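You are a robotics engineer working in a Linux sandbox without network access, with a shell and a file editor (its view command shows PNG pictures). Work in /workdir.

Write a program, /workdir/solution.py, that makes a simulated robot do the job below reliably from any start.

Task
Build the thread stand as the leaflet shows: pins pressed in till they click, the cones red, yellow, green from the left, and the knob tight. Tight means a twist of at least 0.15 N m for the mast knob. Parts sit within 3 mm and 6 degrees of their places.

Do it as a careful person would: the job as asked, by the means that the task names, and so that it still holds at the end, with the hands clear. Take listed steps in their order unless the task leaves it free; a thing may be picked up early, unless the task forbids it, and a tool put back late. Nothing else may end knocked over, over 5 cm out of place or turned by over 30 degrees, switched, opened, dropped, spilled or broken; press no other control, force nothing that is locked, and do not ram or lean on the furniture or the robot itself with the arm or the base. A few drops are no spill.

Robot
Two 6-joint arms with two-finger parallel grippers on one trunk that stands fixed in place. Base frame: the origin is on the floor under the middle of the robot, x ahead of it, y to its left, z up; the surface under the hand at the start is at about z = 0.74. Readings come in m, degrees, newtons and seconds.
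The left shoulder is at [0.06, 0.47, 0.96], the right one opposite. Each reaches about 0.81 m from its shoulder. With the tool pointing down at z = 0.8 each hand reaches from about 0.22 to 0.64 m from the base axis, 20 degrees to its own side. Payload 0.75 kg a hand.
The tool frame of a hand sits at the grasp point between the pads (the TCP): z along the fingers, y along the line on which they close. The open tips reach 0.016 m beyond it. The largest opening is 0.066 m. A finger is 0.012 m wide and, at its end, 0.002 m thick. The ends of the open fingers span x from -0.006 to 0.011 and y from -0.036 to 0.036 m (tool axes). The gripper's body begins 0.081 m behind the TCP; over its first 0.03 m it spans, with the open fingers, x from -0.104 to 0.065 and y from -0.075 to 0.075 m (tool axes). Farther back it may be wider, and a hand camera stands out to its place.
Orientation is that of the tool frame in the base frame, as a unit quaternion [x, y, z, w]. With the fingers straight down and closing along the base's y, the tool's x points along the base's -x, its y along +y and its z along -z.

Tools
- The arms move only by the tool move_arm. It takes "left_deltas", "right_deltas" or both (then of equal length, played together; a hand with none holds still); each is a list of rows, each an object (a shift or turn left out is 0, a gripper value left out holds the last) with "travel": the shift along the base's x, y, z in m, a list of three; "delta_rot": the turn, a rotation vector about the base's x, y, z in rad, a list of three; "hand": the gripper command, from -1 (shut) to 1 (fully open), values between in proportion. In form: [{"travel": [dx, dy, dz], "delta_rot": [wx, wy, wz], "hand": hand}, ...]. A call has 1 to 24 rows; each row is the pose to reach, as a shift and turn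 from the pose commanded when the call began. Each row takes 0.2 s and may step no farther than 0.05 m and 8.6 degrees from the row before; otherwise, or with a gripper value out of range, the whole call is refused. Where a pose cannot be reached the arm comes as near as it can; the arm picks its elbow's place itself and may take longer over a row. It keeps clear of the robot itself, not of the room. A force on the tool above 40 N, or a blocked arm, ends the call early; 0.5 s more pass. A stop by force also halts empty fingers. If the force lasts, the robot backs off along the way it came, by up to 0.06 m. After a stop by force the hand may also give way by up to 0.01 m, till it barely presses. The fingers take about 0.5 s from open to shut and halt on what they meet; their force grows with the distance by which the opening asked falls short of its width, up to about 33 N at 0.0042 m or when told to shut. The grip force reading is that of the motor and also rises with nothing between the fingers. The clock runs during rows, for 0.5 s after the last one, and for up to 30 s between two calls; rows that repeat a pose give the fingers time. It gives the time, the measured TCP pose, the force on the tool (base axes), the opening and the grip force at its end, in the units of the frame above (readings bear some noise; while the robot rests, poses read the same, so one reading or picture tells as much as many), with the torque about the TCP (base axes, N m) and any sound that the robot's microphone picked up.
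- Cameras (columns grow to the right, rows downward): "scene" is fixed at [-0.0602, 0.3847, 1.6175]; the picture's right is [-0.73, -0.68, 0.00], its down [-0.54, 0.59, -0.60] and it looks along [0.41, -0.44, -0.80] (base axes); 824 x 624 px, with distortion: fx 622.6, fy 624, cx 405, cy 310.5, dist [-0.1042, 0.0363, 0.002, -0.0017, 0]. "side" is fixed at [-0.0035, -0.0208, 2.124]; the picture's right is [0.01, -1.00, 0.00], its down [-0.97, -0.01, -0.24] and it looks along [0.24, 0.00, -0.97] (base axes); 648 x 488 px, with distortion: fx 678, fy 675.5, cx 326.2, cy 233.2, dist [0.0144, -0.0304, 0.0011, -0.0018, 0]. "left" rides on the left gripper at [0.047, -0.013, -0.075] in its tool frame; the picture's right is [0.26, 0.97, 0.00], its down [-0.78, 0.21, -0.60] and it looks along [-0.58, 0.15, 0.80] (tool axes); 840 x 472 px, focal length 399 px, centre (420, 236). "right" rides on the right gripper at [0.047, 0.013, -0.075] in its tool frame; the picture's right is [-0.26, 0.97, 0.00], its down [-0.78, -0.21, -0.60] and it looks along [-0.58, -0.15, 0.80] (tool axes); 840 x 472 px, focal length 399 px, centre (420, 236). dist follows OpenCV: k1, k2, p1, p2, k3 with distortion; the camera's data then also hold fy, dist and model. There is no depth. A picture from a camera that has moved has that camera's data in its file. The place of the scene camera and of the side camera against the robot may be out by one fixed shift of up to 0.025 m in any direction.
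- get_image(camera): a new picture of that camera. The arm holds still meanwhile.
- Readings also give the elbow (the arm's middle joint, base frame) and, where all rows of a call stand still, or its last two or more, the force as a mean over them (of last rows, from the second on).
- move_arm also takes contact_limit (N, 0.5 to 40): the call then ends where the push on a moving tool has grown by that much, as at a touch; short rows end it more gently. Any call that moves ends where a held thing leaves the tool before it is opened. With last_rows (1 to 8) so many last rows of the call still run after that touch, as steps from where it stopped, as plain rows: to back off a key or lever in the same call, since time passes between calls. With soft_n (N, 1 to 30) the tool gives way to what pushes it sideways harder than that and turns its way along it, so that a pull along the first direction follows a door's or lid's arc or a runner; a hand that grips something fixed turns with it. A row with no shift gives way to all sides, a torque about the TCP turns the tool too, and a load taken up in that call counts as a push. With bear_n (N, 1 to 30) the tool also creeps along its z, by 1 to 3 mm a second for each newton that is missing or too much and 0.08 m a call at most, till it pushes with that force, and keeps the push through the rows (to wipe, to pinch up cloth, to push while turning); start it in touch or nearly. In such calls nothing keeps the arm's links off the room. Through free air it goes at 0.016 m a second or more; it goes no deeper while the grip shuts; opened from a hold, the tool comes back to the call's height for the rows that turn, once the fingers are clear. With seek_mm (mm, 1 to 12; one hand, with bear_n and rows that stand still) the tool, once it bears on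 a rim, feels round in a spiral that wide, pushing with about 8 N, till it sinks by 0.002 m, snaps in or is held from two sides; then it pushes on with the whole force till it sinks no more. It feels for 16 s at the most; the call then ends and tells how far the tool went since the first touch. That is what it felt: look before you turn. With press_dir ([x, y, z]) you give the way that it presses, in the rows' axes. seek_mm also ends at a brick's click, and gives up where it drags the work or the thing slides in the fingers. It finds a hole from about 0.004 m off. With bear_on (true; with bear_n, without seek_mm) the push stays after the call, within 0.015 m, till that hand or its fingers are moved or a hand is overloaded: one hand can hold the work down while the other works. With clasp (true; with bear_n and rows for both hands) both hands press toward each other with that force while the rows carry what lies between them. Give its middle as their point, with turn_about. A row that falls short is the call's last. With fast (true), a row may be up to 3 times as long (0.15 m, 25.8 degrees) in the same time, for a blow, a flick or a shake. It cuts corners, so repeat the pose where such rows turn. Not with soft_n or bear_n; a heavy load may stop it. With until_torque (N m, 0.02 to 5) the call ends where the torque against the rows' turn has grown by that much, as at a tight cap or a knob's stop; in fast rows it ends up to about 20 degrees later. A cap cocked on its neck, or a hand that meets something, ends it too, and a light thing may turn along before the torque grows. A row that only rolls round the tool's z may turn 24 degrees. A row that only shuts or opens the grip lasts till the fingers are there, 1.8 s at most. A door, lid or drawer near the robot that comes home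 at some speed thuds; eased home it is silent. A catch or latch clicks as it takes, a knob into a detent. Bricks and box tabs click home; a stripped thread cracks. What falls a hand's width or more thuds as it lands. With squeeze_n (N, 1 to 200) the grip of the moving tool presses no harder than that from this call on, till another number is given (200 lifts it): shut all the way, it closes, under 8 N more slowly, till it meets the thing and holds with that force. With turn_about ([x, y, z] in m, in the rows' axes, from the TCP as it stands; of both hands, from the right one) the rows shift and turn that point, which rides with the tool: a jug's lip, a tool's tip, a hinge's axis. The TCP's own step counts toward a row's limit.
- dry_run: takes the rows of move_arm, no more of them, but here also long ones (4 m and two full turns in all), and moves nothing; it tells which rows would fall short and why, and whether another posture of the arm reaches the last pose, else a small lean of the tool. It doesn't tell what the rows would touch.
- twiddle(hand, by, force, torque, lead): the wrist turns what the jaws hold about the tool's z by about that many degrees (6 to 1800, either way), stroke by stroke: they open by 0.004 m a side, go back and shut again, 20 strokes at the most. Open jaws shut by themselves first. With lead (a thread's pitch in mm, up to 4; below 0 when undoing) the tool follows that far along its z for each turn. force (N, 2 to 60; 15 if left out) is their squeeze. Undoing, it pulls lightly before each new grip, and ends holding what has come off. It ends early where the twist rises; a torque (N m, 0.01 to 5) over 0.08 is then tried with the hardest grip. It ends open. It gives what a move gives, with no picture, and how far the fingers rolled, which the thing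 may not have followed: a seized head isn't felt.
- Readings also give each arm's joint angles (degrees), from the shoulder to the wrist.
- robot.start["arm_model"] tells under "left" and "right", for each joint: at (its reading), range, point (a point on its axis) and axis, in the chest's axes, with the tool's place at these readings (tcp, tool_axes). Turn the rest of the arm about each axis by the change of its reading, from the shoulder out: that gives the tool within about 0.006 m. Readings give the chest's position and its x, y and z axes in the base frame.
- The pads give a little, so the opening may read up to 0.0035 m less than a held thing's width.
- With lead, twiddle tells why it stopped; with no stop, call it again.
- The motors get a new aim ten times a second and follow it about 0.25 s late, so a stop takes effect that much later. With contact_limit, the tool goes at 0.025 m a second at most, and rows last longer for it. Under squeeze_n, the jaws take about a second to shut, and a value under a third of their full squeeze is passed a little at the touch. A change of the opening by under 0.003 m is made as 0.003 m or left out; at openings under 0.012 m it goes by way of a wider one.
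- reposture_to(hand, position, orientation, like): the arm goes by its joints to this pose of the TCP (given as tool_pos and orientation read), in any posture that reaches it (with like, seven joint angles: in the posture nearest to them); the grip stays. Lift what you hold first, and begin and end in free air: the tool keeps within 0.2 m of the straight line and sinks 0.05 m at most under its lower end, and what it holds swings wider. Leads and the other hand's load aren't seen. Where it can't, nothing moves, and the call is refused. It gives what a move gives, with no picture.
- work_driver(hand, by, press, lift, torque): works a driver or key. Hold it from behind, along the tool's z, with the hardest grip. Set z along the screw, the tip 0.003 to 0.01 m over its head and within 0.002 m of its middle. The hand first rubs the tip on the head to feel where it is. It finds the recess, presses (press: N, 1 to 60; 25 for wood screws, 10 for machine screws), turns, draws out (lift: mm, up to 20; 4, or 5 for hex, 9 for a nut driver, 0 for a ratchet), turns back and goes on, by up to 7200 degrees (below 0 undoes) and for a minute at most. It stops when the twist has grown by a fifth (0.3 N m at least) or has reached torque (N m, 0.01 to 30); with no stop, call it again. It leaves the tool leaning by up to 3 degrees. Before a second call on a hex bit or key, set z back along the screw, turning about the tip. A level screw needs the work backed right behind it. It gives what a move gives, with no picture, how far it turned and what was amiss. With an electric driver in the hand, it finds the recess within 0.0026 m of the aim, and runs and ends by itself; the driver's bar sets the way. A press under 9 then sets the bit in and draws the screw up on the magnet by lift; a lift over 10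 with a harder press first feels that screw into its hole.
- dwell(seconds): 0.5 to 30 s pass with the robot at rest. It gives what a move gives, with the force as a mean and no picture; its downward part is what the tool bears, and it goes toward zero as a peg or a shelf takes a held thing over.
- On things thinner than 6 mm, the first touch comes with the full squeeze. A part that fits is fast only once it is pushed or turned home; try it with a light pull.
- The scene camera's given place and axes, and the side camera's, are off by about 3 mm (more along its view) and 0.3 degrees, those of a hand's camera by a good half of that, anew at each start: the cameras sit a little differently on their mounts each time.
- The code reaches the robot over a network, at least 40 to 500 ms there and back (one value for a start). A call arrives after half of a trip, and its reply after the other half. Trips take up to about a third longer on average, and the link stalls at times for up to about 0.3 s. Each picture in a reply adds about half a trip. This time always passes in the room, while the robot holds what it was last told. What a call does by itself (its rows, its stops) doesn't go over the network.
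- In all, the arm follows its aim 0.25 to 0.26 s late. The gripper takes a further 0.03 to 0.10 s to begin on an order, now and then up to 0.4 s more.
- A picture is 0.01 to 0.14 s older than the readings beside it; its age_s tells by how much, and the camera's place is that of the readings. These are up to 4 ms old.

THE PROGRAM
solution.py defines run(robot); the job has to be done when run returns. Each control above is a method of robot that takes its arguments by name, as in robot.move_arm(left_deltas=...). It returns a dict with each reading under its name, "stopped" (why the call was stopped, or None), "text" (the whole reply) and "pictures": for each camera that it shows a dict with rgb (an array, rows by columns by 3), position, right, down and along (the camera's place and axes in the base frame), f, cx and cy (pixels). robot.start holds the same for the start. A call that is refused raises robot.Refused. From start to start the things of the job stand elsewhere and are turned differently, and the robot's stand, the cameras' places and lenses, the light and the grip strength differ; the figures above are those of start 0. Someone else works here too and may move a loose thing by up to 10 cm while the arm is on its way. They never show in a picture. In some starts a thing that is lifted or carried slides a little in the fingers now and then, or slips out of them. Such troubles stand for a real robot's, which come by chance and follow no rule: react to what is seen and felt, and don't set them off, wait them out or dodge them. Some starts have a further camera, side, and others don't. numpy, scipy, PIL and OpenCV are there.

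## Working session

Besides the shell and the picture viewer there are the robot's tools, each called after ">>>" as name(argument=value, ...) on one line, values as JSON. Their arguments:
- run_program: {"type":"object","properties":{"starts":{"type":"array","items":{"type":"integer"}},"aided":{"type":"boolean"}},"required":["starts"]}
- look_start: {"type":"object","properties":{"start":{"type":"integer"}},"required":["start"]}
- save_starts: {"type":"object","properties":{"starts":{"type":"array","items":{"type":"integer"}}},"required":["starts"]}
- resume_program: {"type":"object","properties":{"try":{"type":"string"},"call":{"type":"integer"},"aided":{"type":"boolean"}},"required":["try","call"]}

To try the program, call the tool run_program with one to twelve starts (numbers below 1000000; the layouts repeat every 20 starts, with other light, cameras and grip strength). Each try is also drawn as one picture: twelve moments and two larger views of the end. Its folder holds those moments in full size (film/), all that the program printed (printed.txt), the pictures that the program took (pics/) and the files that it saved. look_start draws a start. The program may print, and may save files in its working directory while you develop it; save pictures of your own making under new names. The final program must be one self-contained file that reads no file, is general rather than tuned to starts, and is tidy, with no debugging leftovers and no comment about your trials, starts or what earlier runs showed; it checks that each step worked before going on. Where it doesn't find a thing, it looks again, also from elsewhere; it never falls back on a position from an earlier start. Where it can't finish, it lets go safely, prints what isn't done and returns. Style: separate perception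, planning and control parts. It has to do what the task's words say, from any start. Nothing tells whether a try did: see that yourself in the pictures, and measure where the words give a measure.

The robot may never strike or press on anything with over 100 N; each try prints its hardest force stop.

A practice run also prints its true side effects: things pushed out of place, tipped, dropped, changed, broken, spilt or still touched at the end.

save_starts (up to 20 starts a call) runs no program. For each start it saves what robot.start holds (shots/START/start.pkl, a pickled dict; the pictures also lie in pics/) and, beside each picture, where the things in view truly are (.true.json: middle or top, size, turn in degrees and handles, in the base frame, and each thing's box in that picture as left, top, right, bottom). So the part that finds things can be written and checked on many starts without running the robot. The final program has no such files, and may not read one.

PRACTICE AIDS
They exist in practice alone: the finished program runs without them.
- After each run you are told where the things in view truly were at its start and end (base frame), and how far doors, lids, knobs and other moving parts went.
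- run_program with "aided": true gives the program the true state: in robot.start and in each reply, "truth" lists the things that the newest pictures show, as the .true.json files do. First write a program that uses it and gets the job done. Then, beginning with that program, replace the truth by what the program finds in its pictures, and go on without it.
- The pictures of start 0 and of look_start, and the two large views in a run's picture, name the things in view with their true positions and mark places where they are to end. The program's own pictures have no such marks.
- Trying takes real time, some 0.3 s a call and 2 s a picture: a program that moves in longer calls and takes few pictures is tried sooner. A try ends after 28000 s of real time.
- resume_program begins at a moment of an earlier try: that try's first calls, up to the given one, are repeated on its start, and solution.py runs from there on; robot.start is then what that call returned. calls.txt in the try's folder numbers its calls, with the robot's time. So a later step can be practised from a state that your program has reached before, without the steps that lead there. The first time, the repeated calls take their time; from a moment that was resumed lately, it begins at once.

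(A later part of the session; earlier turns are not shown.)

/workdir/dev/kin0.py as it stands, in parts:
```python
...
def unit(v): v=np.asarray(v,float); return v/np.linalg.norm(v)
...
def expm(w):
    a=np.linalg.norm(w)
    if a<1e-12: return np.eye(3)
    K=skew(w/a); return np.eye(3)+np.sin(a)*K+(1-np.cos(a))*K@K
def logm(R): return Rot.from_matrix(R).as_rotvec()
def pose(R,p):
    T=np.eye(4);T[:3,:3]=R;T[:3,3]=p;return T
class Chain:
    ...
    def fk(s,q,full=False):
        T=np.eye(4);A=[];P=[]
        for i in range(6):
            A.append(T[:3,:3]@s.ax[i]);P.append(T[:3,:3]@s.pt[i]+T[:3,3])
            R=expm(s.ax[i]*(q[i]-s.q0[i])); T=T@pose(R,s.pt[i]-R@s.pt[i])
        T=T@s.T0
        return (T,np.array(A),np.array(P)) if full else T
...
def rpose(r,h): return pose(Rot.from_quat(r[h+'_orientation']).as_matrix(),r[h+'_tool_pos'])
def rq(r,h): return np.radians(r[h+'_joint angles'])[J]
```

View /tmp/m.png

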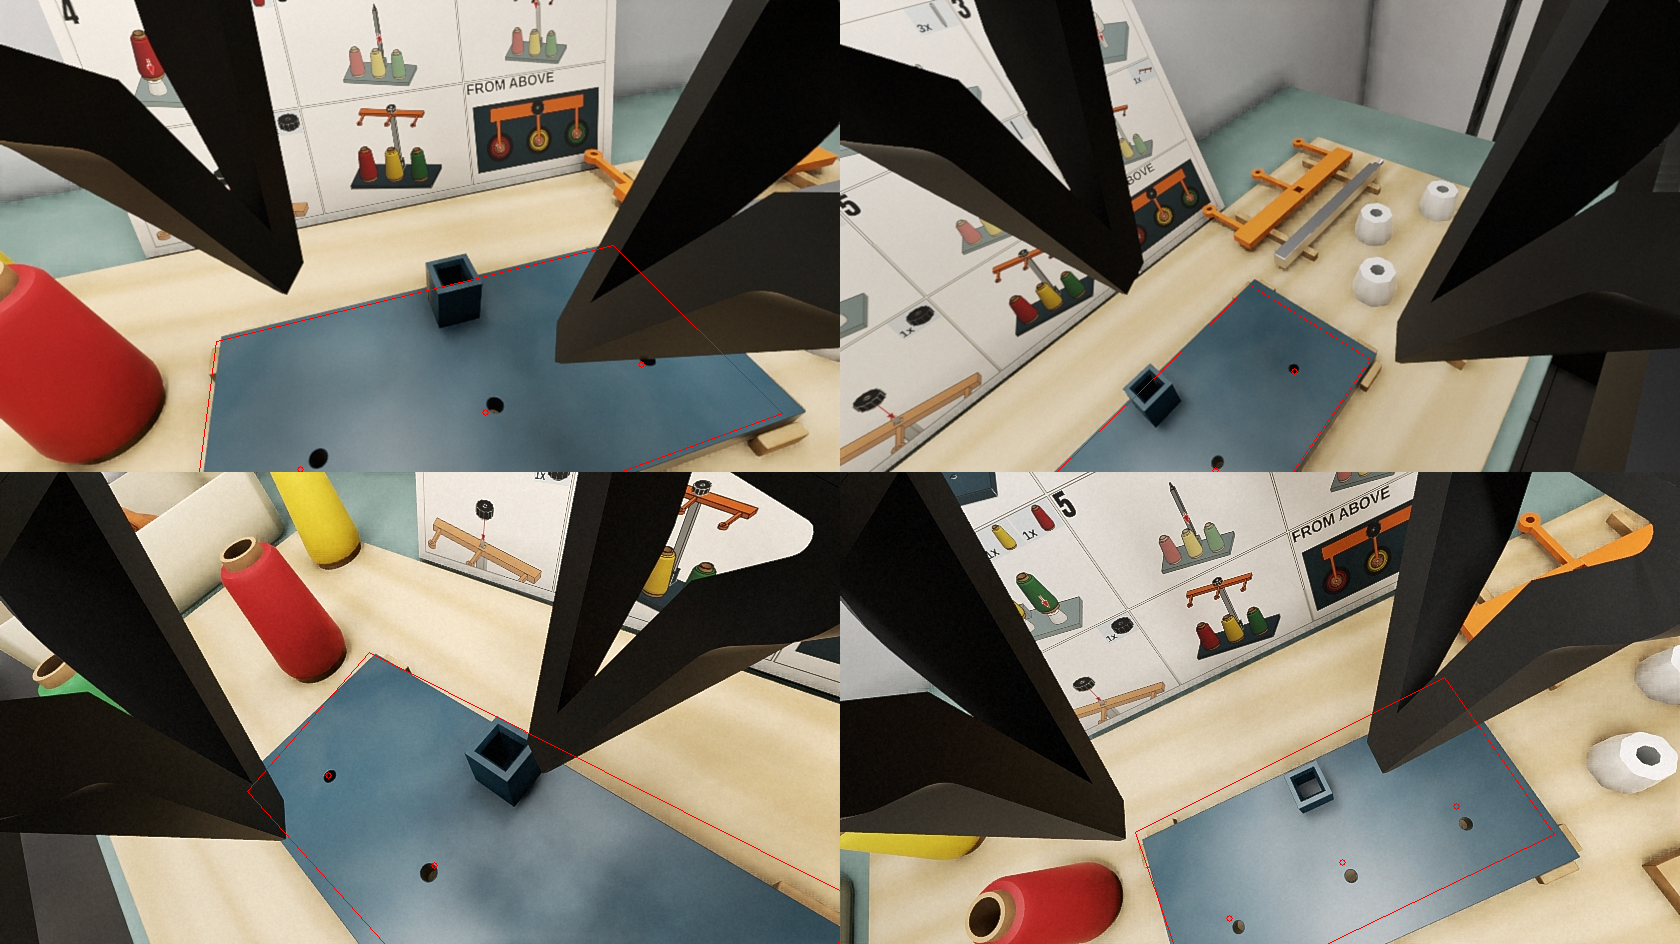

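```bash
cd /workdir; cat > dev/vis0.py <<'E'
import numpy as np, cv2
from kin0 import *
class View:
    def __init__(s,p):
        s.rgb=p['rgb'].astype(np.float32); s.f=np.array([p['f'],p.get('fy',p['f'])]); s.c=np.array([p['cx']-.5,p['cy']-.5])
        s.T=pose(Rot.from_matrix(np.array([p['right'],p['down'],p['along']]).T).as_matrix(),p['position']); s.T0=s.T.copy()
        s.h,s.w=s.rgb.shape[:2]; s.mask=np.zeros((s.h,s.w),bool)
        g=cv2.GaussianBlur(s.rgb,(0,0),0.8)
        s.blue=np.clip((g[...,2]-g[...,0])/(g[...,2]+g[...,0]+20),-.15,.15)*400
        s.gray=s.rgb.mean(2)
    def proj(s,X,T=None):
        T=s.T if T is None else T
        c=(X-T[:3,3])@T[:3,:3]; return c[...,:2]/np.maximum(c[...,2:],1e-3)*s.f+s.c
    def ray(s,uv): 
        uv=np.asarray(uv,float);d=np.concatenate([(uv-s.c)/s.f,np.ones(uv.shape[:-1]+(1,))],-1); return d@s.T[:3,:3].T
    def onz(s,uv,z):
        d=s.ray(uv); return s.T[:3,3]+d*((z-s.T[2,3])/d[...,2:])
def seg(a,b,out,n):
    a,b=np.array(a,float),np.array(b,float);t=(np.arange(n)+.5)/n*.94+.03
    return np.hstack([a+np.outer(t,b-a),np.tile(unit(b-a),(n,1)),np.tile(out,(n,1))])
def circ(c,r,n):
    a=np.arange(n)*2*np.pi/n;o=np.c_[np.cos(a),np.sin(a),0*a]
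    return np.hstack([c+r*o,np.c_[-np.sin(a),np.cos(a),0*a],o])
def rect(c,hx,hy,nx,ny):
    c=np.array(c,float)
    return [seg(c+[s*hx,-hy,0],c+[s*hx,hy,0],[s,0,0],ny) for s in(-1,1)]+[seg(c+[-hx,s*hy,0],c+[hx,s*hy,0],[0,s,0],nx) for s in(-1,1)]
def normals(v,E,T=None):
    u=v.proj(E[:,:3],T);t=v.proj(E[:,:3]+1e-4*E[:,3:6],T)-u;t/=np.linalg.norm(t,axis=1,keepdims=True)+1e-12
    n=np.c_[t[:,1],-t[:,0]];o=v.proj(E[:,:3]+1e-4*E[:,6:9],T)-u
    n*=np.where((n*o).sum(1)<0,-1,1)[:,None]
    return u,n,t
def profiles(img,u,n,t,R,st=.5,along=1.5):
    k=np.arange(-R,R+1e-6,st);acc=0
    for a in(-along,0,along):
        P=(u[:,None]+n[:,None]*k[None,:,None]+a*t[:,None]).astype(np.float32)
        acc=acc+cv2.remap(img,P[...,0],P[...,1],cv2.INTER_LINEAR,borderMode=cv2.BORDER_REPLICATE)
    return k,acc/3
def search(v,img,E,R,sign,thr,along=1.5):
    u,n,t=normals(v,E);k,p=profiles(img,u,n,t,R+2,along=along)
    d=p[:,4:]-p[:,:-4];k=k[2:-2]
    d=np.linalg.norm(d,axis=2)/1.7 if d.ndim==3 else (np.abs(d) if sign==0 else d*sign)
    i=np.argmax(d[:,1:-1]*np.exp(-.5*(k[1:-1]/R)**2)*((d[:,1:-1]>=d[:,2:])&(d[:,1:-1]>=d[:,:-2])),1)+1;r=np.arange(len(u))
    a,b,c=d[r,i-1],d[r,i],d[r,i+1];off=k[i]+.25*(a-c)/np.minimum(a-2*b+c,-1e-6)
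    q=u+n*off[:,None]
    ok=(b>thr)&(b>=a)&(b>=c)&(q[:,0]>2)&(q[:,0]<v.w-3)&(q[:,1]>2)&(q[:,1]<v.h-3)
    qi=np.clip(np.round(q).astype(int),0,[v.w-1,v.h-1]);ok&=~v.mask[qi[:,1],qi[:,0]]
    return q,n,ok
def move(T,x): return pose(expm(x[3:6])@T[:3,:3],T[:3,3]+x[:3])
def gn(res,x,sig,its=6,prior=None):
    x=np.array(x,float)
    for _ in range(its):
        r=res(x);Jm=np.array([(res(x+1e-6*e)-r)/1e-6 for e in np.eye(len(x))]).T
        w=1/(1+(r/sig)**2)**2/sig**2
        H=Jm.T@(Jm*w[:,None]);g=Jm.T@(w*r)
        if prior is not None: H=H+np.diag(1/prior[1]**2);g=g+(x-prior[0])/prior[1]**2
        x-=np.linalg.solve(H,g)
    return x,H,res(x)
def coarse(v,img,E,sign,span=66):
    g=cv2.GaussianBlur(img,(0,0),3);gx=cv2.Sobel(g,cv2.CV_32F,1,0)*~v.mask;gy=cv2.Sobel(g,cv2.CV_32F,0,1)*~v.mask
    gx=cv2.copyMakeBorder(gx,1,1,1,1,0);gy=cv2.copyMakeBorder(gy,1,1,1,1,0)
    k=np.arange(-span,span+1,3);S=np.stack(np.meshgrid(k,k),-1).reshape(-1,2);best=(-1e9,)
    for roll in np.radians(np.arange(-6,7,2)):
        T=v.T@pose(expm(np.array([0,0,roll])),[0,0,0]);u,n,t=normals(v,E,T)
        P=np.clip(np.round(u[None]+S[:,None]).astype(int)+1,0,[v.w+1,v.h+1])
        sc=(sign*(gx[P[...,1],P[...,0]]*n[:,0]+gy[P[...,1],P[...,0]]*n[:,1])).sum(1);i=sc.argmax()
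        if sc[i]>best[0]: best=(sc[i],u+S[i])
    d=unit_rows(np.c_[(best[1]-v.c)/v.f,np.ones(len(E))]);X=unit_rows(E[:,:3]-v.T[:3,3])
    ok=(np.abs(best[1]-v.c)<v.c).all(1)
    v.T[:3,:3]=Rot.align_vectors(X[ok],d[ok])[0].as_matrix()
def unit_rows(a): return a/np.linalg.norm(a,axis=-1,keepdims=True)
E
cat > dev/ba0.py <<'E'
import sys; sys.path.insert(0,'/workdir/dev')
from vis0 import *
import pickle
np.set_printoptions(precision=2,suppress=True,linewidth=200)
runs=sys.argv[1:]
G0=dict(zt=.759,hx=.064,hy=.135,holex=-.022,holey=.09,r=.0042,sx=.045,so=.0115,si=.0075,sz=.795,zb=.749)
def model(G,base,eye):
    top=rect(base+[0,0,G['zt']],G['hx'],G['hy'],16,32);bot=rect(base+[0,0,G['zb']],G['hx'],G['hy'],16,32)
    vis=[(eye-e[0,:3])@e[0,6:9]>0 for e in top]
    sil=np.vstack([b if s else t for t,b,s in zip(top,bot,vis)])
    return dict(sil=sil,top=np.vstack(top),holes=np.vstack([circ(base+[G['holex'],y*G['holey'],G['zt']],G['r'],16) for y in(-1,0,1)]),
      so=np.vstack(rect(base+[G['sx'],0,G['sz']],G['so'],G['so'],6,6)),si=np.vstack(rect(base+[G['sx'],0,G['sz']],G['si'],G['si'],5,5)))
data=[]
for run in runs:
    start,log=pickle.load(open(run+'/log.pkl','rb'))
    base=np.array([t['centre'] for t in start['truth'] if t['name']=='stand base'][0]);base[2]=0
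    for h in('left','right'):
        L=[l for l in log if l[0]==h]
        mx=np.percentile([l[1]['rgb'].mean(2) for l in L],80,axis=0)
        m=cv2.dilate(cv2.morphologyEx((mx<85).astype(np.uint8),cv2.MORPH_OPEN,np.ones((5,5))),np.ones((11,11)))>0
        cv2.imwrite(f'/tmp/mask_{h}.png',np.uint8(np.median([l[1]['rgb'] for l in L],axis=0))[:,:,::-1])
        for c,p,r in L:
            v=View(p);v.mask=m;data.append(dict(v=v,base=base,r=r,h=h,run=run,start=start))
def fit(d,G,init):
    v=d['v'];M=model(G,d['base'],v.T[:3,3])
    if init:
        coarse(v,v.blue,M['sil'],-1)
        for R in(14,8,4):
            q,n,ok=search(v,v.blue,M['sil'],R,-1,8);X=M['sil'][ok,:3];q=q[ok];n=n[ok]
            x,H,r=gn(lambda x:((v.proj(X,move(v.T,x))-q)*n).sum(1),np.zeros(6),R/3,prior=(np.zeros(6),np.r_[[.003]*3,[.05]*3]));v.T=move(v.T,x)
    for R in((5,3,2) if init else (2,)):
        obs={}
        for k in('top','holes','so','si'):
            q,n,ok=search(v,v.rgb,M[k],R,0,5,along=.3 if k=='holes' else 1.5);obs[k]=(q,n,ok)
        X=np.vstack([M[k][o[2],:3] for k,o in obs.items()]);q=np.vstack([o[0][o[2]] for o in obs.values()]);n=np.vstack([o[1][o[2]] for o in obs.values()])
        x,H,r=gn(lambda x:((v.proj(X,move(v.T,x))-q)*n).sum(1),np.zeros(6),R/3,prior=(np.zeros(6),np.r_[[.005]*3,[.05]*3]));v.T=move(v.T,x)
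    d['obs']=obs;d['res']=r;d['H']=H
G=dict(G0)
for d in data: fit(d,G,True)
keys=['hx','holex','holey','r','sx','so','si','zt']
for it in range(6):
    S=0;g=0
    for d in data:
        v=d['v'];obs=d['obs']
        def res(x):
            M=model({**G,**{k:G[k]+a for k,a in zip(keys,x[6:])}},d['base'],v.T[:3,3]);T=move(v.T,x)
            return np.concatenate([((v.proj(M[k][o[2],:3],T)-o[0][o[2]])*o[1][o[2]]).sum(1) for k,o in obs.items()])
        x=np.zeros(6+len(keys));r=res(x);Jm=np.array([(res(x+1e-6*e)-r)/1e-6 for e in np.eye(len(x))]).T;w=1/(1+(r/1.)**2)**2
        H=Jm.T@(Jm*w[:,None]);b=Jm.T@(w*r);A=np.linalg.solve(H[:6,:6]+1e-3*np.eye(6),H[:6,6:])
        S=S+H[6:,6:]-H[6:,:6]@A;g=g+b[6:]-A.T@b[:6]
    dx=-np.linalg.solve(S,g)
    for k,a in zip(keys,dx): G[k]+=a
    for d in data: fit(d,G,it<2)
    print({k:round(float(G[k])*1000,2) for k in keys},np.median(np.abs(np.concatenate([d['res'] for d in data]))))
out=[]
for d in data:
    v=d['v'];F=rpose(d['r'],d['h']);Tt=v.T@np.linalg.inv(v.T0)@F
    C=np.sqrt(np.diag(np.linalg.inv(d['H'])))
    out.append(dict(run=d['run'],h=d['h'],r=d['r'],start={k:a for k,a in d['start'].items() if k!='pictures'},T=v.T,T0=v.T0,H=d['H'],n=(np.abs(d['res'])<.7).sum(),N=len(d['res'])))
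    if d['run']==runs[0]: print(d['h'][0],out[-1]['n'],len(d['res']),'tcp',(Tt[:3,3]-F[:3,3])*1000,'rot(tool)',np.degrees(logm(F[:3,:3].T@Tt[:3,:3])),'sd',round(C[:3].max()*1000,2),np.round(np.degrees(rq(d['r'],d['h']))))
pickle.dump(out,open('/tmp/poses.pkl','wb'))
E
time python3 dev/ba0.py runs/005_start0 runs/005_start2
```

```text
{'hx': 64.04, 'holex': -21.88, 'holey': 89.9, 'r': 4.12, 'sx': 45.0, 'so': 11.52, 'si': 7.59, 'zt': 759.3} 0.250143335875393
{'hx': 64.06, 'holex': -21.69, 'holey': 89.8, 'r': 4.04, 'sx': 45.08, 'so': 11.5, 'si': 7.67, 'zt': 759.71} 0.24471601150201522
{'hx': 64.06, 'holex': -21.45, 'holey': 89.7, 'r': 3.97, 'sx': 45.17, 'so': 11.47, 'si': 7.76, 'zt': 760.12} 0.23552123865077668
{'hx': 64.05, 'holex': -21.19, 'holey': 89.61, 'r': 3.91, 'sx': 45.24, 'so': 11.43, 'si': 7.83, 'zt': 760.42} 0.23262313918720867
{'hx': 64.05, 'holex': -20.96, 'holey': 89.49, 'r': 3.89, 'sx': 45.28, 'so': 11.38, 'si': 7.91, 'zt': 760.69} 0.23021071389361472
{'hx': 64.06, 'holex': -20.76, 'holey': 89.39, 'r': 3.88, 'sx': 45.36, 'so': 11.36, 'si': 7.97, 'zt': 760.96} 0.2196982106838108
l 73 100 tcp [ 4.35  3.2  -5.7 ] rot(tool) [-1.46  0.28 -0.5 ] sd 0.94 [ 58.  57.  20.   3. 105. 105.]
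l 57 81 tcp [ 5.32 -5.98  3.39] rot(tool) [-0.58  3.53 -1.3 ] sd 0.71 [ 64.  34.  73. -12.  66.  37.]
l 68 104 tcp [ 1.17  2.36 -6.44] rot(tool) [-0.86 -0.02 -0.82] sd 0.61 [ 44.  60.  25.  23. 101.  92.]
l 56 100 tcp [ 2.49  1.66 -3.5 ] rot(tool) [-0.77  0.42 -0.24] sd 1.03 [65. 46. 45. -8. 85. 92.]
l 88 112 tcp [ 1.06  1.15 -7.01] rot(tool) [-0.35  0.27 -0.53] sd 1.12 [56. 38. 53. 11. 84.  1.]
l 71 97 tcp [ 4.77  4.14 -4.81] rot(tool) [-0.39  1.79 -0.53] sd 0.7 [55. 42. 60.  9. 64. 80.]
l 64 88 tcp [-2.73  1.21 -5.23] rot(tool) [-0.8  -0.88 -0.37] sd 1.11 [44. 36. 69. 22. 75. 23.]
l 86 116 tcp [ 0.14  1.35 -7.09] rot(tool) [-0.8   0.23 -0.53] sd 0.89 [62. 30. 68. -2. 78.  9.]
l 79 99 tcp [ 1.25  0.53 -5.5 ] rot(tool) [-0.49  0.66 -0.61] sd 1.33 [67. 38. 47. -7. 88.  2.]
l 90 125 tcp [-3.12  0.2  -6.06] rot(tool) [-1.03  0.14 -0.63] sd 1.4 [ 50.  33.  56.  13.  87. -14.]
l 76 98 tcp [ 4.04  2.66 -6.21] rot(tool) [-0.55  0.89 -0.93] sd 3.23 [44. 29. 64. 18. 78. 62.]
l 91 142 tcp [ 5.51  4.71 -6.15] rot(tool) [-0.54  0.9  -0.79] sd 1.61 [54. 45. 32. 18. 91. 82.]
l 63 79 tcp [ 6.29 -0.24 -9.54] rot(tool) [-1.92  0.36 -0.8 ] sd 1.33 [58. 55. 21. -2. 98. 74.]
l 85 127 tcp [ 1.69  1.96 -5.99] rot(tool) [-0.    0.47 -0.56] sd 0.47 [ 50.  27.  91.  18.  54. -21.]
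l 80 108 tcp [ 3.24  2.87 -6.23] rot(tool) [-0.1   0.45 -0.39] sd 1.08 [62. 42. 47. -2. 87. 18.]
l 68 88 tcp [-1.98  1.04 -5.35] rot(tool) [-1.33 -0.21 -0.61] sd 0.86 [50. 58. 28. 14. 98. -3.]
l 49 72 tcp [ 1.51  0.02 -7.42] rot(tool) [-1.56 -0.62 -0.9 ] sd 0.93 [48. 55. 32. 10. 93. 78.]
l 69 103 tcp [ 0.41  0.83 -5.65] rot(tool) [-0.64  0.17 -0.72] sd 0.76 [40. 43. 59. 33. 82. 47.]
l 89 123 tcp [-1.22  3.12 -5.88] rot(tool) [-0.05 -0.58 -0.21] sd 1.34 [ 64.  47.  31.  -2.  92. 118.]
l 86 120 tcp [ 0.66  2.43 -7.73] rot(tool) [-0.65 -0.34 -0.76] sd 1.09 [ 48.  51.  24.  16.  96. 107.]
l 78 112 tcp [ 3.39  0.46 -3.31] rot(tool) [-1.41  0.17 -0.87] sd 1.35 [55. 25. 73.  8. 72. 94.]
l 80 102 tcp [-1.6   0.22 -7.68] rot(tool) [-0.86 -0.02 -0.43] sd 1.09 [55. 24. 75. 18. 68.  3.]
r 71 97 tcp [-5.41  8.57  2.14] rot(tool) [-0.75 -3.8  -3.58] sd 0.63 [61. 39. 62. -8. 74. 60.]
r 66 112 tcp [-3.13  5.18 -3.57] rot(tool) [ 2.32 -3.22 -2.84] sd 0.95 [51. 45. 46. 14. 90. 21.]
r 62 83 tcp [-3.    3.59 -5.15] rot(tool) [ 3.8  -1.38 -3.64] sd 0.83 [ 46.  40.  64.  20.  78. -15.]
r 80 120 tcp [-1.17  6.13 -1.  ] rot(tool) [ 2.53 -2.41 -3.5 ] sd 1.07 [54. 32. 69.  8. 78.  7.]
r 49 67 tcp [-3.75 14.12  3.44] rot(tool) [-1.95 -1.73 -3.74] sd 1.03 [ 60.  33.  73. -17.  67. 101.]
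r 92 129 tcp [-8.35  8.22  2.39] rot(tool) [-2.79 -3.17 -2.84] sd 0.99 [ 69.  37.  52. -12.  86.  90.]
r 54 75 tcp [8.37 4.71 5.44] rot(tool) [ 0.79  2.96 -4.17] sd 1.51 [ 50.  20.  95.   5.  50. 104.]
r 77 111 tcp [-1.5   9.51  0.93] rot(tool) [ 0.13 -3.14 -3.23] sd 1.19 [56. 28. 71.  2. 77. 59.]
r 75 115 tcp [ 0.45  6.7  11.21] rot(tool) [-1.85  0.65 -3.96] sd 1.4 [60. 17. 88. -5. 58. 97.]
r 58 80 tcp [-5.3   6.51  0.57] rot(tool) [-1.05 -3.63 -3.13] sd 0.95 [56. 50. 38.  1. 85. 66.]
r 72 112 tcp [-0.03  5.13  7.53] rot(tool) [-1.31 -0.44 -3.72] sd 0.88 [59. 35. 67.  1. 68. 82.]
r 87 134 tcp [ 0.58  1.05 -5.16] rot(tool) [-0.28 -2.38 -2.52] sd 1.25 [46. 43. 41. 22. 93. 56.]
r 67 111 tcp [-1.21  8.06  5.58] rot(tool) [-2.79 -0.08 -2.68] sd 1.2 [ 63.  39.  49. -13.  89. 120.]
r 79 140 tcp [1.08 0.26 4.02] rot(tool) [-2.2   0.35 -3.45] sd 1.55 [ 57.  32.  59.   7.  76. 108.]
r 67 104 tcp [-0.9   9.5   5.34] rot(tool) [-2.26  0.5  -3.35] sd 1.45 [ 61.  28.  66. -12.  73. 131.]
r 55 80 tcp [-0.3  10.39  3.25] rot(tool) [ 0.29 -0.71 -3.91] sd 0.62 [52. 26. 87.  5. 46. 47.]
r 55 119 tcp [ 9.45  6.76 -9.26] rot(tool) [ 0.96 -1.14 -1.69] sd 1.26 [43. 41. 46. 18. 96. 98.]
r 99 137 tcp [-4.48  4.18  0.71] rot(tool) [-0.28 -3.83 -3.69] sd 0.66 [62. 30. 69.  3. 74. 46.]
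r 84 111 tcp [-1.91  7.23  0.83] rot(tool) [-2.62 -0.62 -2.62] sd 1.34 [ 56.  42.  38.  -1.  90. 125.]
r 84 107 tcp [-7.32  8.4   2.05] rot(tool) [-2.3  -4.03 -2.8 ] sd 0.5 [ 66.  48.  48. -14.  90.  77.]
r 57 90 tcp [ 9.14  5.27 -1.79] rot(tool) [-0.03  0.2  -2.88] sd 1.61 [50. 39. 54.  6. 85. 77.]
r 59 83 tcp [ 1.94 -1.48 11.88] rot(tool) [-2.39 -3.1  -4.34] sd 1.44 [ 67.  36.  64. -14.  76.  30.]
real	0m27.976s
user	0m26.712s
sys	0m1.362s
```

```bash
cd /workdir; sed -i 's/for it in range(6):/for it in range(16):/; s/G0=dict(.*/G0=dict(zt=.762,hx=.064,hy=.135,holex=-.020,holey=.089,r=.0039,sx=.0455,so=.0113,si=.008,sz=.795,zb=.749)/; s/    if d\[.run.\]==runs\[0\]: print/    if 0: print/' dev/ba0.py; cat >> dev/ba0.py <<'E'
ims=[]
for i in (3,13,23,35):
    d=data[i];v=d['v'];s=2;im=cv2.resize(np.uint8(v.rgb[:,:,::-1]),None,fx=s,fy=s,interpolation=cv2.INTER_CUBIC)
    M=model(G,d['base'],v.T[:3,3])
    for k in('top','holes','so','si'):
        for u in v.proj(M[k][:,:3]): cv2.circle(im,tuple(np.int32((u+.5)*s-.5+.5)),1,(0,0,255),-1)
    c=np.int32(v.proj(d['base']+[0,0,.76])*s);x0=np.clip(c[0]-420,0,840);im=im[0:500,x0:x0+840]
    ims.append(cv2.rotate(im,cv2.ROTATE_180))
cv2.imwrite('/tmp/m.png',np.vstack([np.hstack(ims[i:i+2]) for i in range(0,len(ims),2)]))
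E
python3 dev/ba0.py runs/005_start0 runs/005_start2 | tail -6
```

```text
{'hx': 64.03, 'holex': -20.08, 'holey': 89.41, 'r': 4.18, 'sx': 46.28, 'so': 12.32, 'si': 9.01, 'zt': 764.6} 0.15217563206514056
{'hx': 64.03, 'holex': -20.08, 'holey': 89.44, 'r': 4.19, 'sx': 46.28, 'so': 12.32, 'si': 9.01, 'zt': 764.6} 0.15250489206154905
{'hx': 64.03, 'holex': -20.08, 'holey': 89.48, 'r': 4.19, 'sx': 46.28, 'so': 12.32, 'si': 9.01, 'zt': 764.61} 0.15125006041200623
{'hx': 64.03, 'holex': -20.08, 'holey': 89.5, 'r': 4.19, 'sx': 46.28, 'so': 12.32, 'si': 9.01, 'zt': 764.61} 0.15182897711295018
{'hx': 64.03, 'holex': -20.07, 'holey': 89.52, 'r': 4.19, 'sx': 46.29, 'so': 12.32, 'si': 9.01, 'zt': 764.62} 0.15103175317005252
{'hx': 64.03, 'holex': -20.07, 'holey': 89.54, 'r': 4.19, 'sx': 46.28, 'so': 12.32, 'si': 9.01, 'zt': 764.61} 0.15052779355145252
```

View /tmp/m.png

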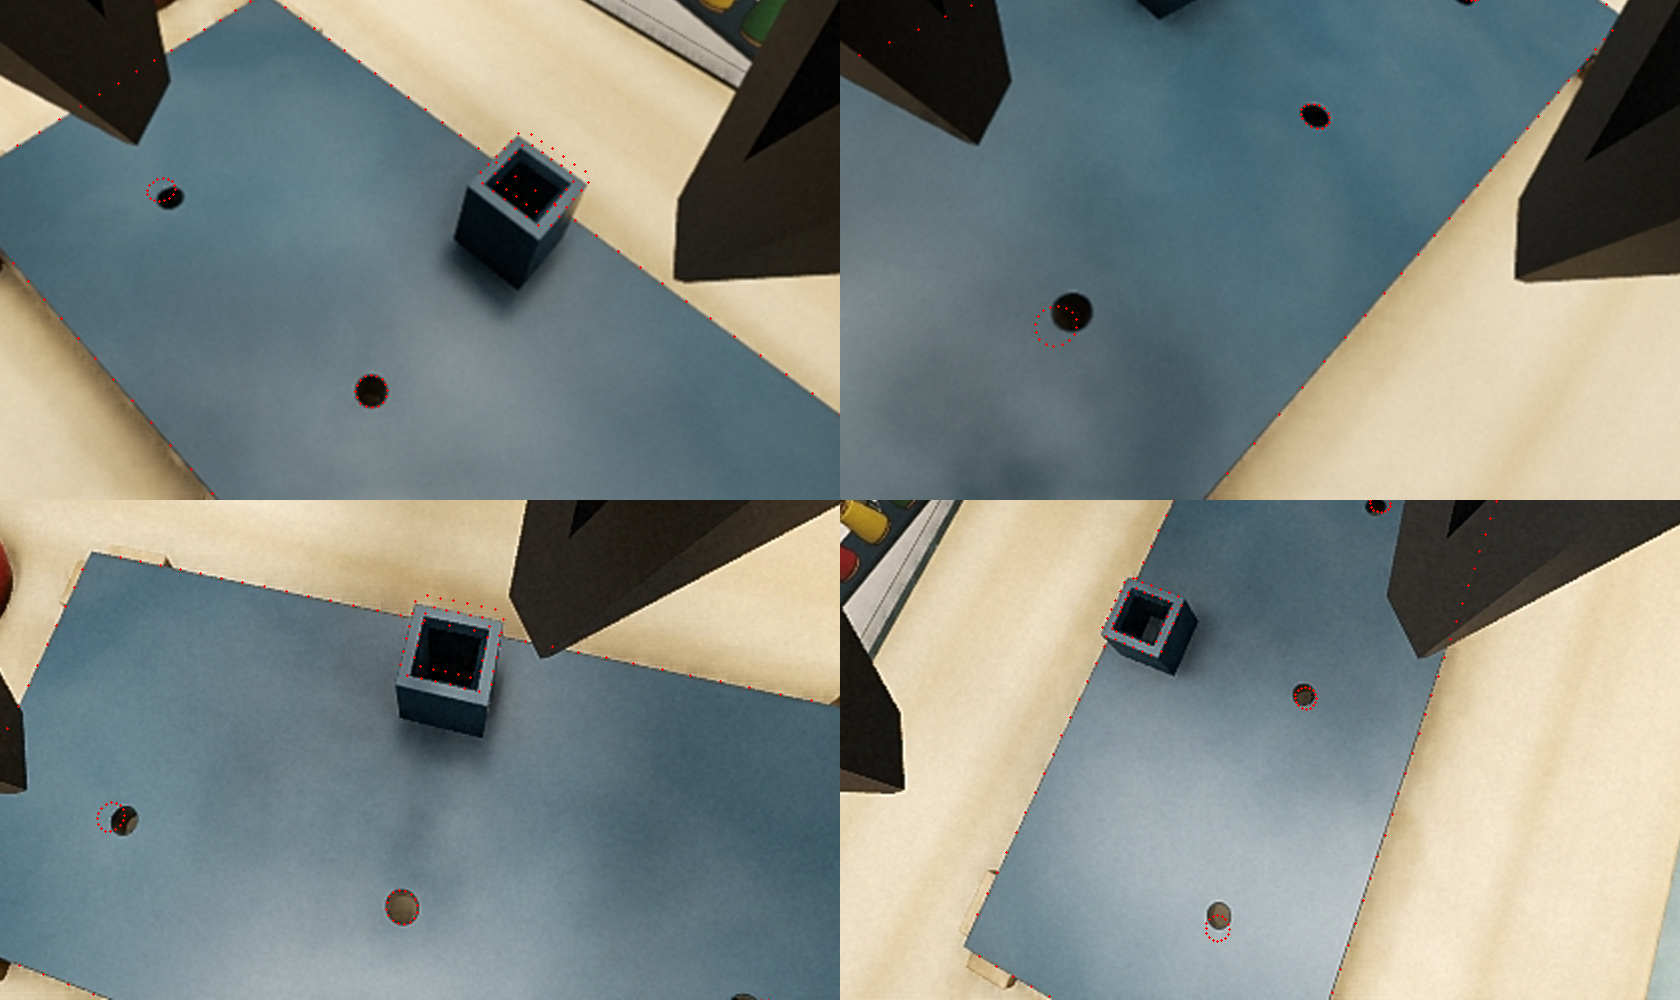

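```bash
cd /workdir; sed -i 's/for it in range(16):/for it in range(10):/; s/G0=dict(.*/G0=dict(zt=.765,hx=.064,hy=.135,holex=-.022,holey=.085,r=.0042,sx=.044,so=.0123,si=.009,sz=.795,zb=.749)/' dev/ba0.py;  python3 dev/ba0.py runs/005_start0 runs/005_start2 | tail -6
```

```text
{'hx': 63.97, 'holex': -20.13, 'holey': 85.07, 'r': 4.12, 'sx': 42.97, 'so': 12.41, 'si': 9.0, 'zt': 764.73} 0.1497839824881628
{'hx': 63.97, 'holex': -20.07, 'holey': 85.08, 'r': 4.13, 'sx': 42.97, 'so': 12.42, 'si': 9.0, 'zt': 764.75} 0.14894999379815868
{'hx': 63.97, 'holex': -20.05, 'holey': 85.08, 'r': 4.13, 'sx': 42.96, 'so': 12.43, 'si': 9.01, 'zt': 764.75} 0.1478834875648748
{'hx': 63.98, 'holex': -20.04, 'holey': 85.07, 'r': 4.14, 'sx': 42.96, 'so': 12.43, 'si': 9.01, 'zt': 764.75} 0.1467101406532617
{'hx': 63.98, 'holex': -20.04, 'holey': 85.07, 'r': 4.14, 'sx': 42.97, 'so': 12.43, 'si': 9.01, 'zt': 764.75} 0.14628391836586369
{'hx': 63.98, 'holex': -20.03, 'holey': 85.07, 'r': 4.14, 'sx': 42.97, 'so': 12.43, 'si': 9.01, 'zt': 764.75} 0.1464668265331566
```

View /tmp/m.png

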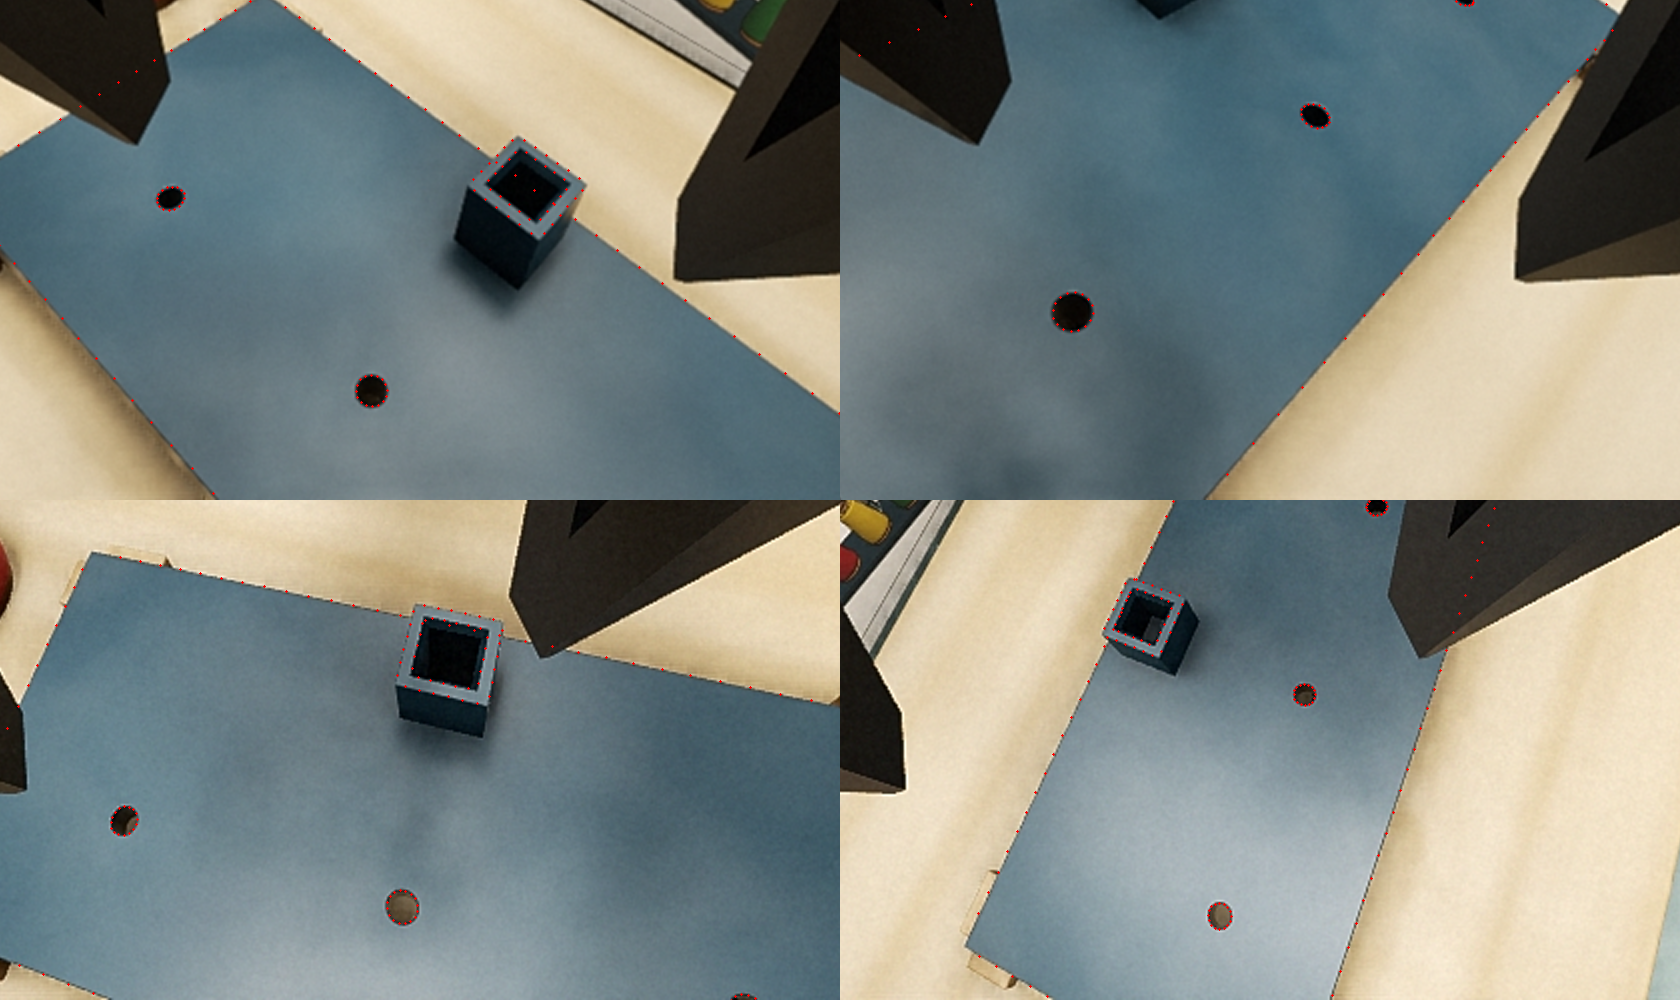

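```bash
cd /workdir; cat > dev/err0.py <<'E'
import sys; sys.path.insert(0,'/workdir/dev')
from kin0 import *
import pickle
from scipy.optimize import least_squares
np.set_printoptions(precision=2,suppress=True,linewidth=200)
D=pickle.load(open('/tmp/poses.pkl','rb'))
for run in sorted(set(d['run'] for d in D)):
  for h in('left','right'):
    L=[d for d in D if d['run']==run and d['h']==h]
    ch=Chain(L[0]['start'],h)
    prev=None
    for d in L:
        q=rq(d['r'],h);d['q']=q;d['dir']=np.sign(q-prev) if prev is not None else 0*q;prev=q
        F,A,P=ch.fk(q,True);d['F']=rpose(d['r'],h);d['fkerr']=np.linalg.norm(F[:3,3]-d['F'][:3,3]);d['A']=A;d['P']=P
        # gravity torque
        ms=[(0.8,(P[1]+P[2])/2,1),(0.6,(P[2]+P[4])/2,2),(0.9,P[4]+0.45*(F[:3,3]-P[4])-0.015*F[:3,0],5)]
        d['tau']=np.array([sum(np.cross(c-P[i],[0,0,-9.81*m])@A[i] for m,c,k in ms if k>=i) for i in range(6)])
    L=[d for d in L if d['n']>0.7*d['N']]
    print(run,h,len(L),'fk err',max(d['fkerr'] for d in L))
    for name in ['off','off+mount','off+mount+base','off+mount+sag','off+mount+sag+dir','off+mount+sag+sgn','off+mount+sag+gain','off+mount+sag+base']:
        def pred(x,d):
            dq=x[:6].copy()
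            if 'sag' in name: dq+=x[18:24]*d['tau']
            if 'dir' in name: dq+=x[24:30]*d['dir']
            if 'sgn' in name: dq+=x[24:30]*np.tanh(d['tau']/0.05)
            if 'gain' in name: dq+=x[24:30]*(d['q']-ch.q0)
            T=ch.fk(d['q']+dq)@np.linalg.inv(ch.fk(d['q']))@d['T0']
            if 'mount' in name: T=T@pose(expm(x[9:12]),x[6:9])
            if 'base' in name: T=pose(expm(x[15:18]),x[12:15])@T
            return T
        def err(x,d):
            T=pred(x,d);return np.r_[T[:3,3]-d['T'][:3,3],logm(T[:3,:3]@d['T'][:3,:3].T)]
        for d in L: d['W']=np.linalg.cholesky(np.linalg.inv(4*np.linalg.inv(d['H'])+np.diag([.0003**2]*3+[.001**2]*3))).T
        pr=np.r_[[.05]*6,[.002]*3,[.004]*3,[.01]*3,[.01]*3,[.02]*6,[.02]*6]
        s=least_squares(lambda x:np.r_[np.concatenate([d['W']@err(x,d) for d in L]),x/pr],np.zeros(30),loss='soft_l1',f_scale=2)
        E=np.array([err(s.x,d) for d in L]);x=s.x
        print(' ',name.ljust(20),'cost %.0f'%s.cost,'mm',np.sqrt((E[:,:3]**2).mean(0))*1000,'deg',np.degrees(np.sqrt((E[:,3:]**2).mean(0))),'off',np.degrees(x[:6]))
        if name.count('+')>=2: print('       mount',x[6:9]*1000,np.degrees(x[9:12]),'base',x[12:15]*1000,np.degrees(x[15:18]),'sag',np.degrees(x[18:24]),'x',np.degrees(x[24:]))
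E
time python3 dev/err0.py
```

```text
runs/005_start0 left 22 fk err 0.0007675157563531566
  off                  cost 84 mm [1.3  1.24 0.77] deg [0.22 0.18 0.17] off [-0.2   0.38 -0.24 -0.14  0.47  0.36]
  off+mount            cost 47 mm [1.22 0.98 0.75] deg [0.22 0.16 0.14] off [-0.18  0.04  0.16 -0.04  0.25  0.33]
  off+mount+base       cost 37 mm [1.16 0.91 0.8 ] deg [0.22 0.12 0.14] off [-0.19  0.41  0.24  0.03  0.24  0.44]
       mount [ 0.86 -0.19  1.5 ] [-0.15 -0.03 -0.04] base [ 5.34 -1.74  2.  ] [-0.1  -0.31 -0.14] sag [0. 0. 0. 0. 0. 0.] x [0. 0. 0. 0. 0. 0.]
  off+mount+sag        cost 39 mm [1.13 1.05 0.78] deg [0.23 0.12 0.13] off [-0.14  0.64 -0.47 -0.1   0.24  0.36]
       mount [ 0.41  0.82 -0.42] [-0.12  0.07  0.06] base [ 0.  0. -0.] [ 0. -0.  0.] sag [-0.   -0.03  0.13 -0.63 -0.52 -0.02] x [0. 0. 0. 0. 0. 0.]
  off+mount+sag+dir    cost 36 mm [1.05 1.02 0.76] deg [0.22 0.1  0.12] off [-0.12  0.65 -0.37 -0.13  0.18  0.37]
       mount [ 0.49  0.85 -0.37] [-0.11  0.07  0.05] base [-0.  0.  0.] [ 0. -0.  0.] sag [ 0.   -0.04  0.13 -0.48 -0.56 -0.14] x [ 0.01 -0.01 -0.05  0.04 -0.03  0.  ]
  off+mount+sag+sgn    cost 38 mm [1.14 1.05 0.78] deg [0.23 0.12 0.13] off [-0.15  0.54 -0.37 -0.09  0.25  0.35]
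       mount [ 0.38  0.8  -0.41] [-0.13  0.07  0.06] base [0. 0. 0.] [-0. -0.  0.] sag [ 0.   -0.03  0.12 -0.47 -0.31 -0.02] x [ 0.    0.09 -0.06 -0.03 -0.04 -0.  ]
  off+mount+sag+gain   cost 37 mm [1.09 0.99 0.78] deg [0.21 0.11 0.11] off [-0.11  0.47  0.06 -0.17  0.12  0.36]
       mount [ 0.32  1.1  -0.27] [-0.09  0.04  0.04] base [0. 0. 0.] [0. 0. 0.] sag [ 0.   -0.03  0.04 -0.09 -0.32 -0.34] x [ 0.01 -0.11 -0.07  0.42  0.12 -0.04]
  off+mount+sag+base   cost 34 mm [1.07 0.92 0.83] deg [0.21 0.1  0.14] off [-0.13  0.12  0.22 -0.01  0.32  0.47]
       mount [ 0.77  0.93 -0.26] [-0.1  -0.01 -0.02] base [ 4.29  0.7  -1.88] [ 0.06 -0.22 -0.11] sag [ 0.    0.    0.01 -0.49 -0.66  0.02] x [0. 0. 0. 0. 0. 0.]
runs/005_start0 right 20 fk err 0.00089432491590549
  off                  cost 296 mm [2.74 7.   2.01] deg [0.28 0.6  0.18] off [ 1.88 -0.96  1.09 -3.13 -2.36 -0.84]
  off+mount            cost 216 mm [2.61 6.7  1.87] deg [0.26 0.6  0.17] off [ 2.   -0.26  0.29 -3.18 -2.09 -0.81]
  off+mount+base       cost 171 mm [2.48 6.65 1.87] deg [0.23 0.58 0.15] off [ 1.59 -0.01 -0.41 -3.32 -2.32 -1.43]
       mount [-1.55  1.42 -0.77] [-0.01 -0.11 -0.06] base [-12.24  -1.22   1.66] [-0.04  0.38 -0.23] sag [0. 0. 0. 0. 0. 0.] x [0. 0. 0. 0. 0. 0.]
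  off+mount+sag        cost 192 mm [2.51 6.67 1.72] deg [0.25 0.58 0.16] off [ 1.96 -1.69  2.77 -3.16 -2.16 -0.88]
       mount [-2.36  0.59  0.13] [-0.09  0.13  0.14] base [-0.  0. -0.] [ 0. -0. -0.] sag [-0.    0.13 -0.59  0.74  0.19  0.13] x [0. 0. 0. 0. 0. 0.]
  off+mount+sag+dir    cost 176 mm [2.49 6.6  1.52] deg [0.3  0.56 0.16] off [ 2.01 -1.58  2.31 -3.21 -2.01 -0.8 ]
       mount [-2.63  0.12  0.99] [-0.08  0.15  0.15] base [-0. -0.  0.] [-0.  0. -0.] sag [-0.    0.11 -0.51  0.57  0.44 -0.14] x [ 0.04  0.18  0.29 -0.03  0.23 -0.01]
  off+mount+sag+sgn    cost 192 mm [2.51 6.67 1.72] deg [0.25 0.58 0.17] off [ 1.96 -1.48  2.38 -3.15 -2.14 -0.89]
       mount [-2.34  0.51  0.22] [-0.1   0.13  0.14] base [-0.  0.  0.] [-0.  0. -0.] sag [-0.    0.13 -0.58  0.67  0.33 -0.02] x [-0.   -0.23  0.36  0.02 -0.03  0.03]
  off+mount+sag+gain   cost 181 mm [2.51 6.63 1.76] deg [0.25 0.57 0.17] off [ 1.86 -0.18  2.98 -3.06 -2.31 -0.88]
       mount [-2.42  0.03  0.44] [-0.06  0.09  0.1 ] base [-0.  0. -0.] [-0. -0. -0.] sag [-0.   -0.13 -0.73 -0.61  0.23  0.19] x [ 0.22  0.53 -0.56 -1.02 -0.45  0.01]
  off+mount+sag+base   cost 169 mm [2.51 6.66 1.82] deg [0.23 0.58 0.15] off [ 1.57  0.28  0.44 -3.26 -2.27 -1.41]
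       mount [-1.65  0.68  0.29] [-0.04 -0.07 -0.03] base [-9.33  0.87  4.19] [ 0.12  0.19 -0.17] sag [-0.    0.   -0.27  0.35  0.39  0.22] x [0. 0. 0. 0. 0. 0.]
runs/005_start2 left 22 fk err 0.0011606513677977401
  off                  cost 532 mm [6.01 5.81 5.01] deg [1.27 1.41 0.2 ] off [-2.31  0.52 -1.52  3.78  3.94  0.57]
  off+mount            cost 486 mm [5.94 5.6  4.95] deg [1.24 1.41 0.21] off [-2.24  0.59 -1.34  3.83  3.72  0.66]
  off+mount+base       cost 417 mm [5.87 4.65 5.08] deg [1.17 1.48 0.15] off [-0.98  0.28 -0.44  3.85  3.3   1.91]
       mount [-0.06  1.24 -0.84] [-0.28  0.07  0.04] base [5.95 3.93 4.54] [-0.16  0.33 -0.1 ] sag [0. 0. 0. 0. 0. 0.] x [0. 0. 0. 0. 0. 0.]
  off+mount+sag        cost 477 mm [5.82 5.51 4.86] deg [1.25 1.43 0.23] off [-2.21  0.85 -0.97  3.83  3.77  0.73]
       mount [ 0.08  2.25 -1.25] [-0.07  0.15  0.1 ] base [0. 0. 0.] [-0. -0. -0.] sag [ 0.   -0.   -0.18 -0.42  0.83  0.18] x [0. 0. 0. 0. 0. 0.]
  off+mount+sag+dir    cost 465 mm [5.88 5.45 4.76] deg [1.24 1.41 0.23] off [-2.21  0.93  0.7   3.84  3.7   0.7 ]
       mount [ 0.05  1.97 -1.04] [-0.06  0.18  0.12] base [-0. -0.  0.] [-0.  0. -0.] sag [ 0.   -0.02 -0.62 -0.66  0.87 -0.06] x [ 0.04  0.01 -0.03 -0.03  0.05 -0.06]
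  off+mount+sag+sgn    cost 468 mm [5.84 5.43 4.85] deg [1.26 1.43 0.21] off [-2.21  0.64 -0.88  3.85  3.76  0.71]
       mount [ 0.03  2.14 -1.18] [-0.06  0.19  0.12] base [ 0. -0. -0.] [0. 0. 0.] sag [ 0.    0.01 -0.15 -1.06  1.84  0.01] x [-0.    0.1  -0.14  0.12 -0.25  0.01]
  off+mount+sag+gain   cost 445 mm [5.81 5.27 4.67] deg [1.18 1.39 0.2 ] off [-2.09  3.77 -1.98  3.77  3.46  0.77]
       mount [-0.05  4.01 -1.34] [-0.12  0.09  0.06] base [0. 0. 0.] [-0.  0.  0.] sag [ 0.   -0.55  0.27  1.8   2.05 -0.14] x [-0.36  2.82  0.68  1.58  1.25 -0.2 ]
  off+mount+sag+base   cost 410 mm [5.88 4.42 4.78] deg [1.12 1.48 0.16] off [-0.95 -0.96  1.37  3.86  3.47  1.95]
       mount [ 0.04  1.27 -1.13] [-0.29  0.02  0.  ] base [5.83 5.74 1.27] [ 0.01  0.41 -0.09] sag [-0.    0.1  -0.46  0.09  0.38  0.15] x [0. 0. 0. 0. 0. 0.]
runs/005_start2 right 20 fk err 0.0009375421958644875
  off                  cost 53 mm [1.91 1.93 1.38] deg [0.23 0.39 0.12] off [ 0.2  -0.29  0.54  0.01 -0.8   0.78]
  off+mount            cost 41 mm [1.47 1.96 1.3 ] deg [0.26 0.27 0.11] off [ 0.18  0.02  0.13  0.04 -0.56  0.72]
  off+mount+base       cost 28 mm [0.77 1.9  1.33] deg [0.21 0.11 0.11] off [-0.07  0.4  -0.2   0.11 -0.65  0.53]
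       mount [-0.19 -0.45  0.06] [-0.1   0.04  0.03] base [1.57 0.12 0.3 ] [ 0.04 -0.33  0.04] sag [0. 0. 0. 0. 0. 0.] x [0. 0. 0. 0. 0. 0.]
  off+mount+sag        cost 37 mm [1.38 1.93 1.3 ] deg [0.24 0.25 0.11] off [ 0.19 -0.84  0.57  0.01 -0.61  0.73]
       mount [-0.36 -0.94 -0.15] [-0.23  0.1   0.07] base [ 0. -0.  0.] [ 0. -0.  0.] sag [-0.    0.07 -0.05  0.24 -0.1  -0.01] x [0. 0. 0. 0. 0. 0.]
  off+mount+sag+dir    cost 36 mm [1.36 1.92 1.27] deg [0.25 0.24 0.11] off [ 0.19 -0.99  0.4   0.01 -0.57  0.74]
       mount [-0.4  -1.09  0.02] [-0.23  0.11  0.07] base [ 0. -0. -0.] [ 0. -0. -0.] sag [ 0.    0.09 -0.    0.31 -0.14 -0.09] x [ 0.02 -0.01 -0.01  0.03 -0.    0.01]
  off+mount+sag+sgn    cost 36 mm [1.35 1.92 1.29] deg [0.25 0.24 0.11] off [ 0.2  -0.72  0.39 -0.01 -0.6   0.75]
       mount [-0.4  -0.89 -0.2 ] [-0.22  0.1   0.07] base [ 0. -0.  0.] [0. 0. 0.] sag [ 0.    0.07 -0.02  0.45 -0.18 -0.  ] x [-0.   -0.11  0.06 -0.05  0.   -0.01]
  off+mount+sag+gain   cost 35 mm [1.34 1.92 1.29] deg [0.24 0.24 0.13] off [ 0.17 -0.63  0.53  0.04 -0.61  0.75]
       mount [-0.38 -1.38  0.23] [-0.23  0.07  0.05] base [-0.  0.  0.] [-0. -0. -0.] sag [ 0.    0.03 -0.03 -0.39 -0.19 -0.4 ] x [ 0.23  0.12 -0.04 -0.37 -0.05  0.08]
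  off+mount+sag+base   cost 28 mm [0.79 1.88 1.31] deg [0.2  0.11 0.11] off [-0.09 -0.04 -0.41  0.1  -0.62  0.53]
       mount [-0.12 -0.41  0.12] [-0.09  0.03  0.02] base [ 1.83  1.06 -0.11] [ 0.08 -0.35  0.05] sag [ 0.    0.04  0.1   0.08 -0.16 -0.13] x [0. 0. 0. 0. 0. 0.]
real	1m58.876s
user	1m58.944s
sys	0m0.056s
```

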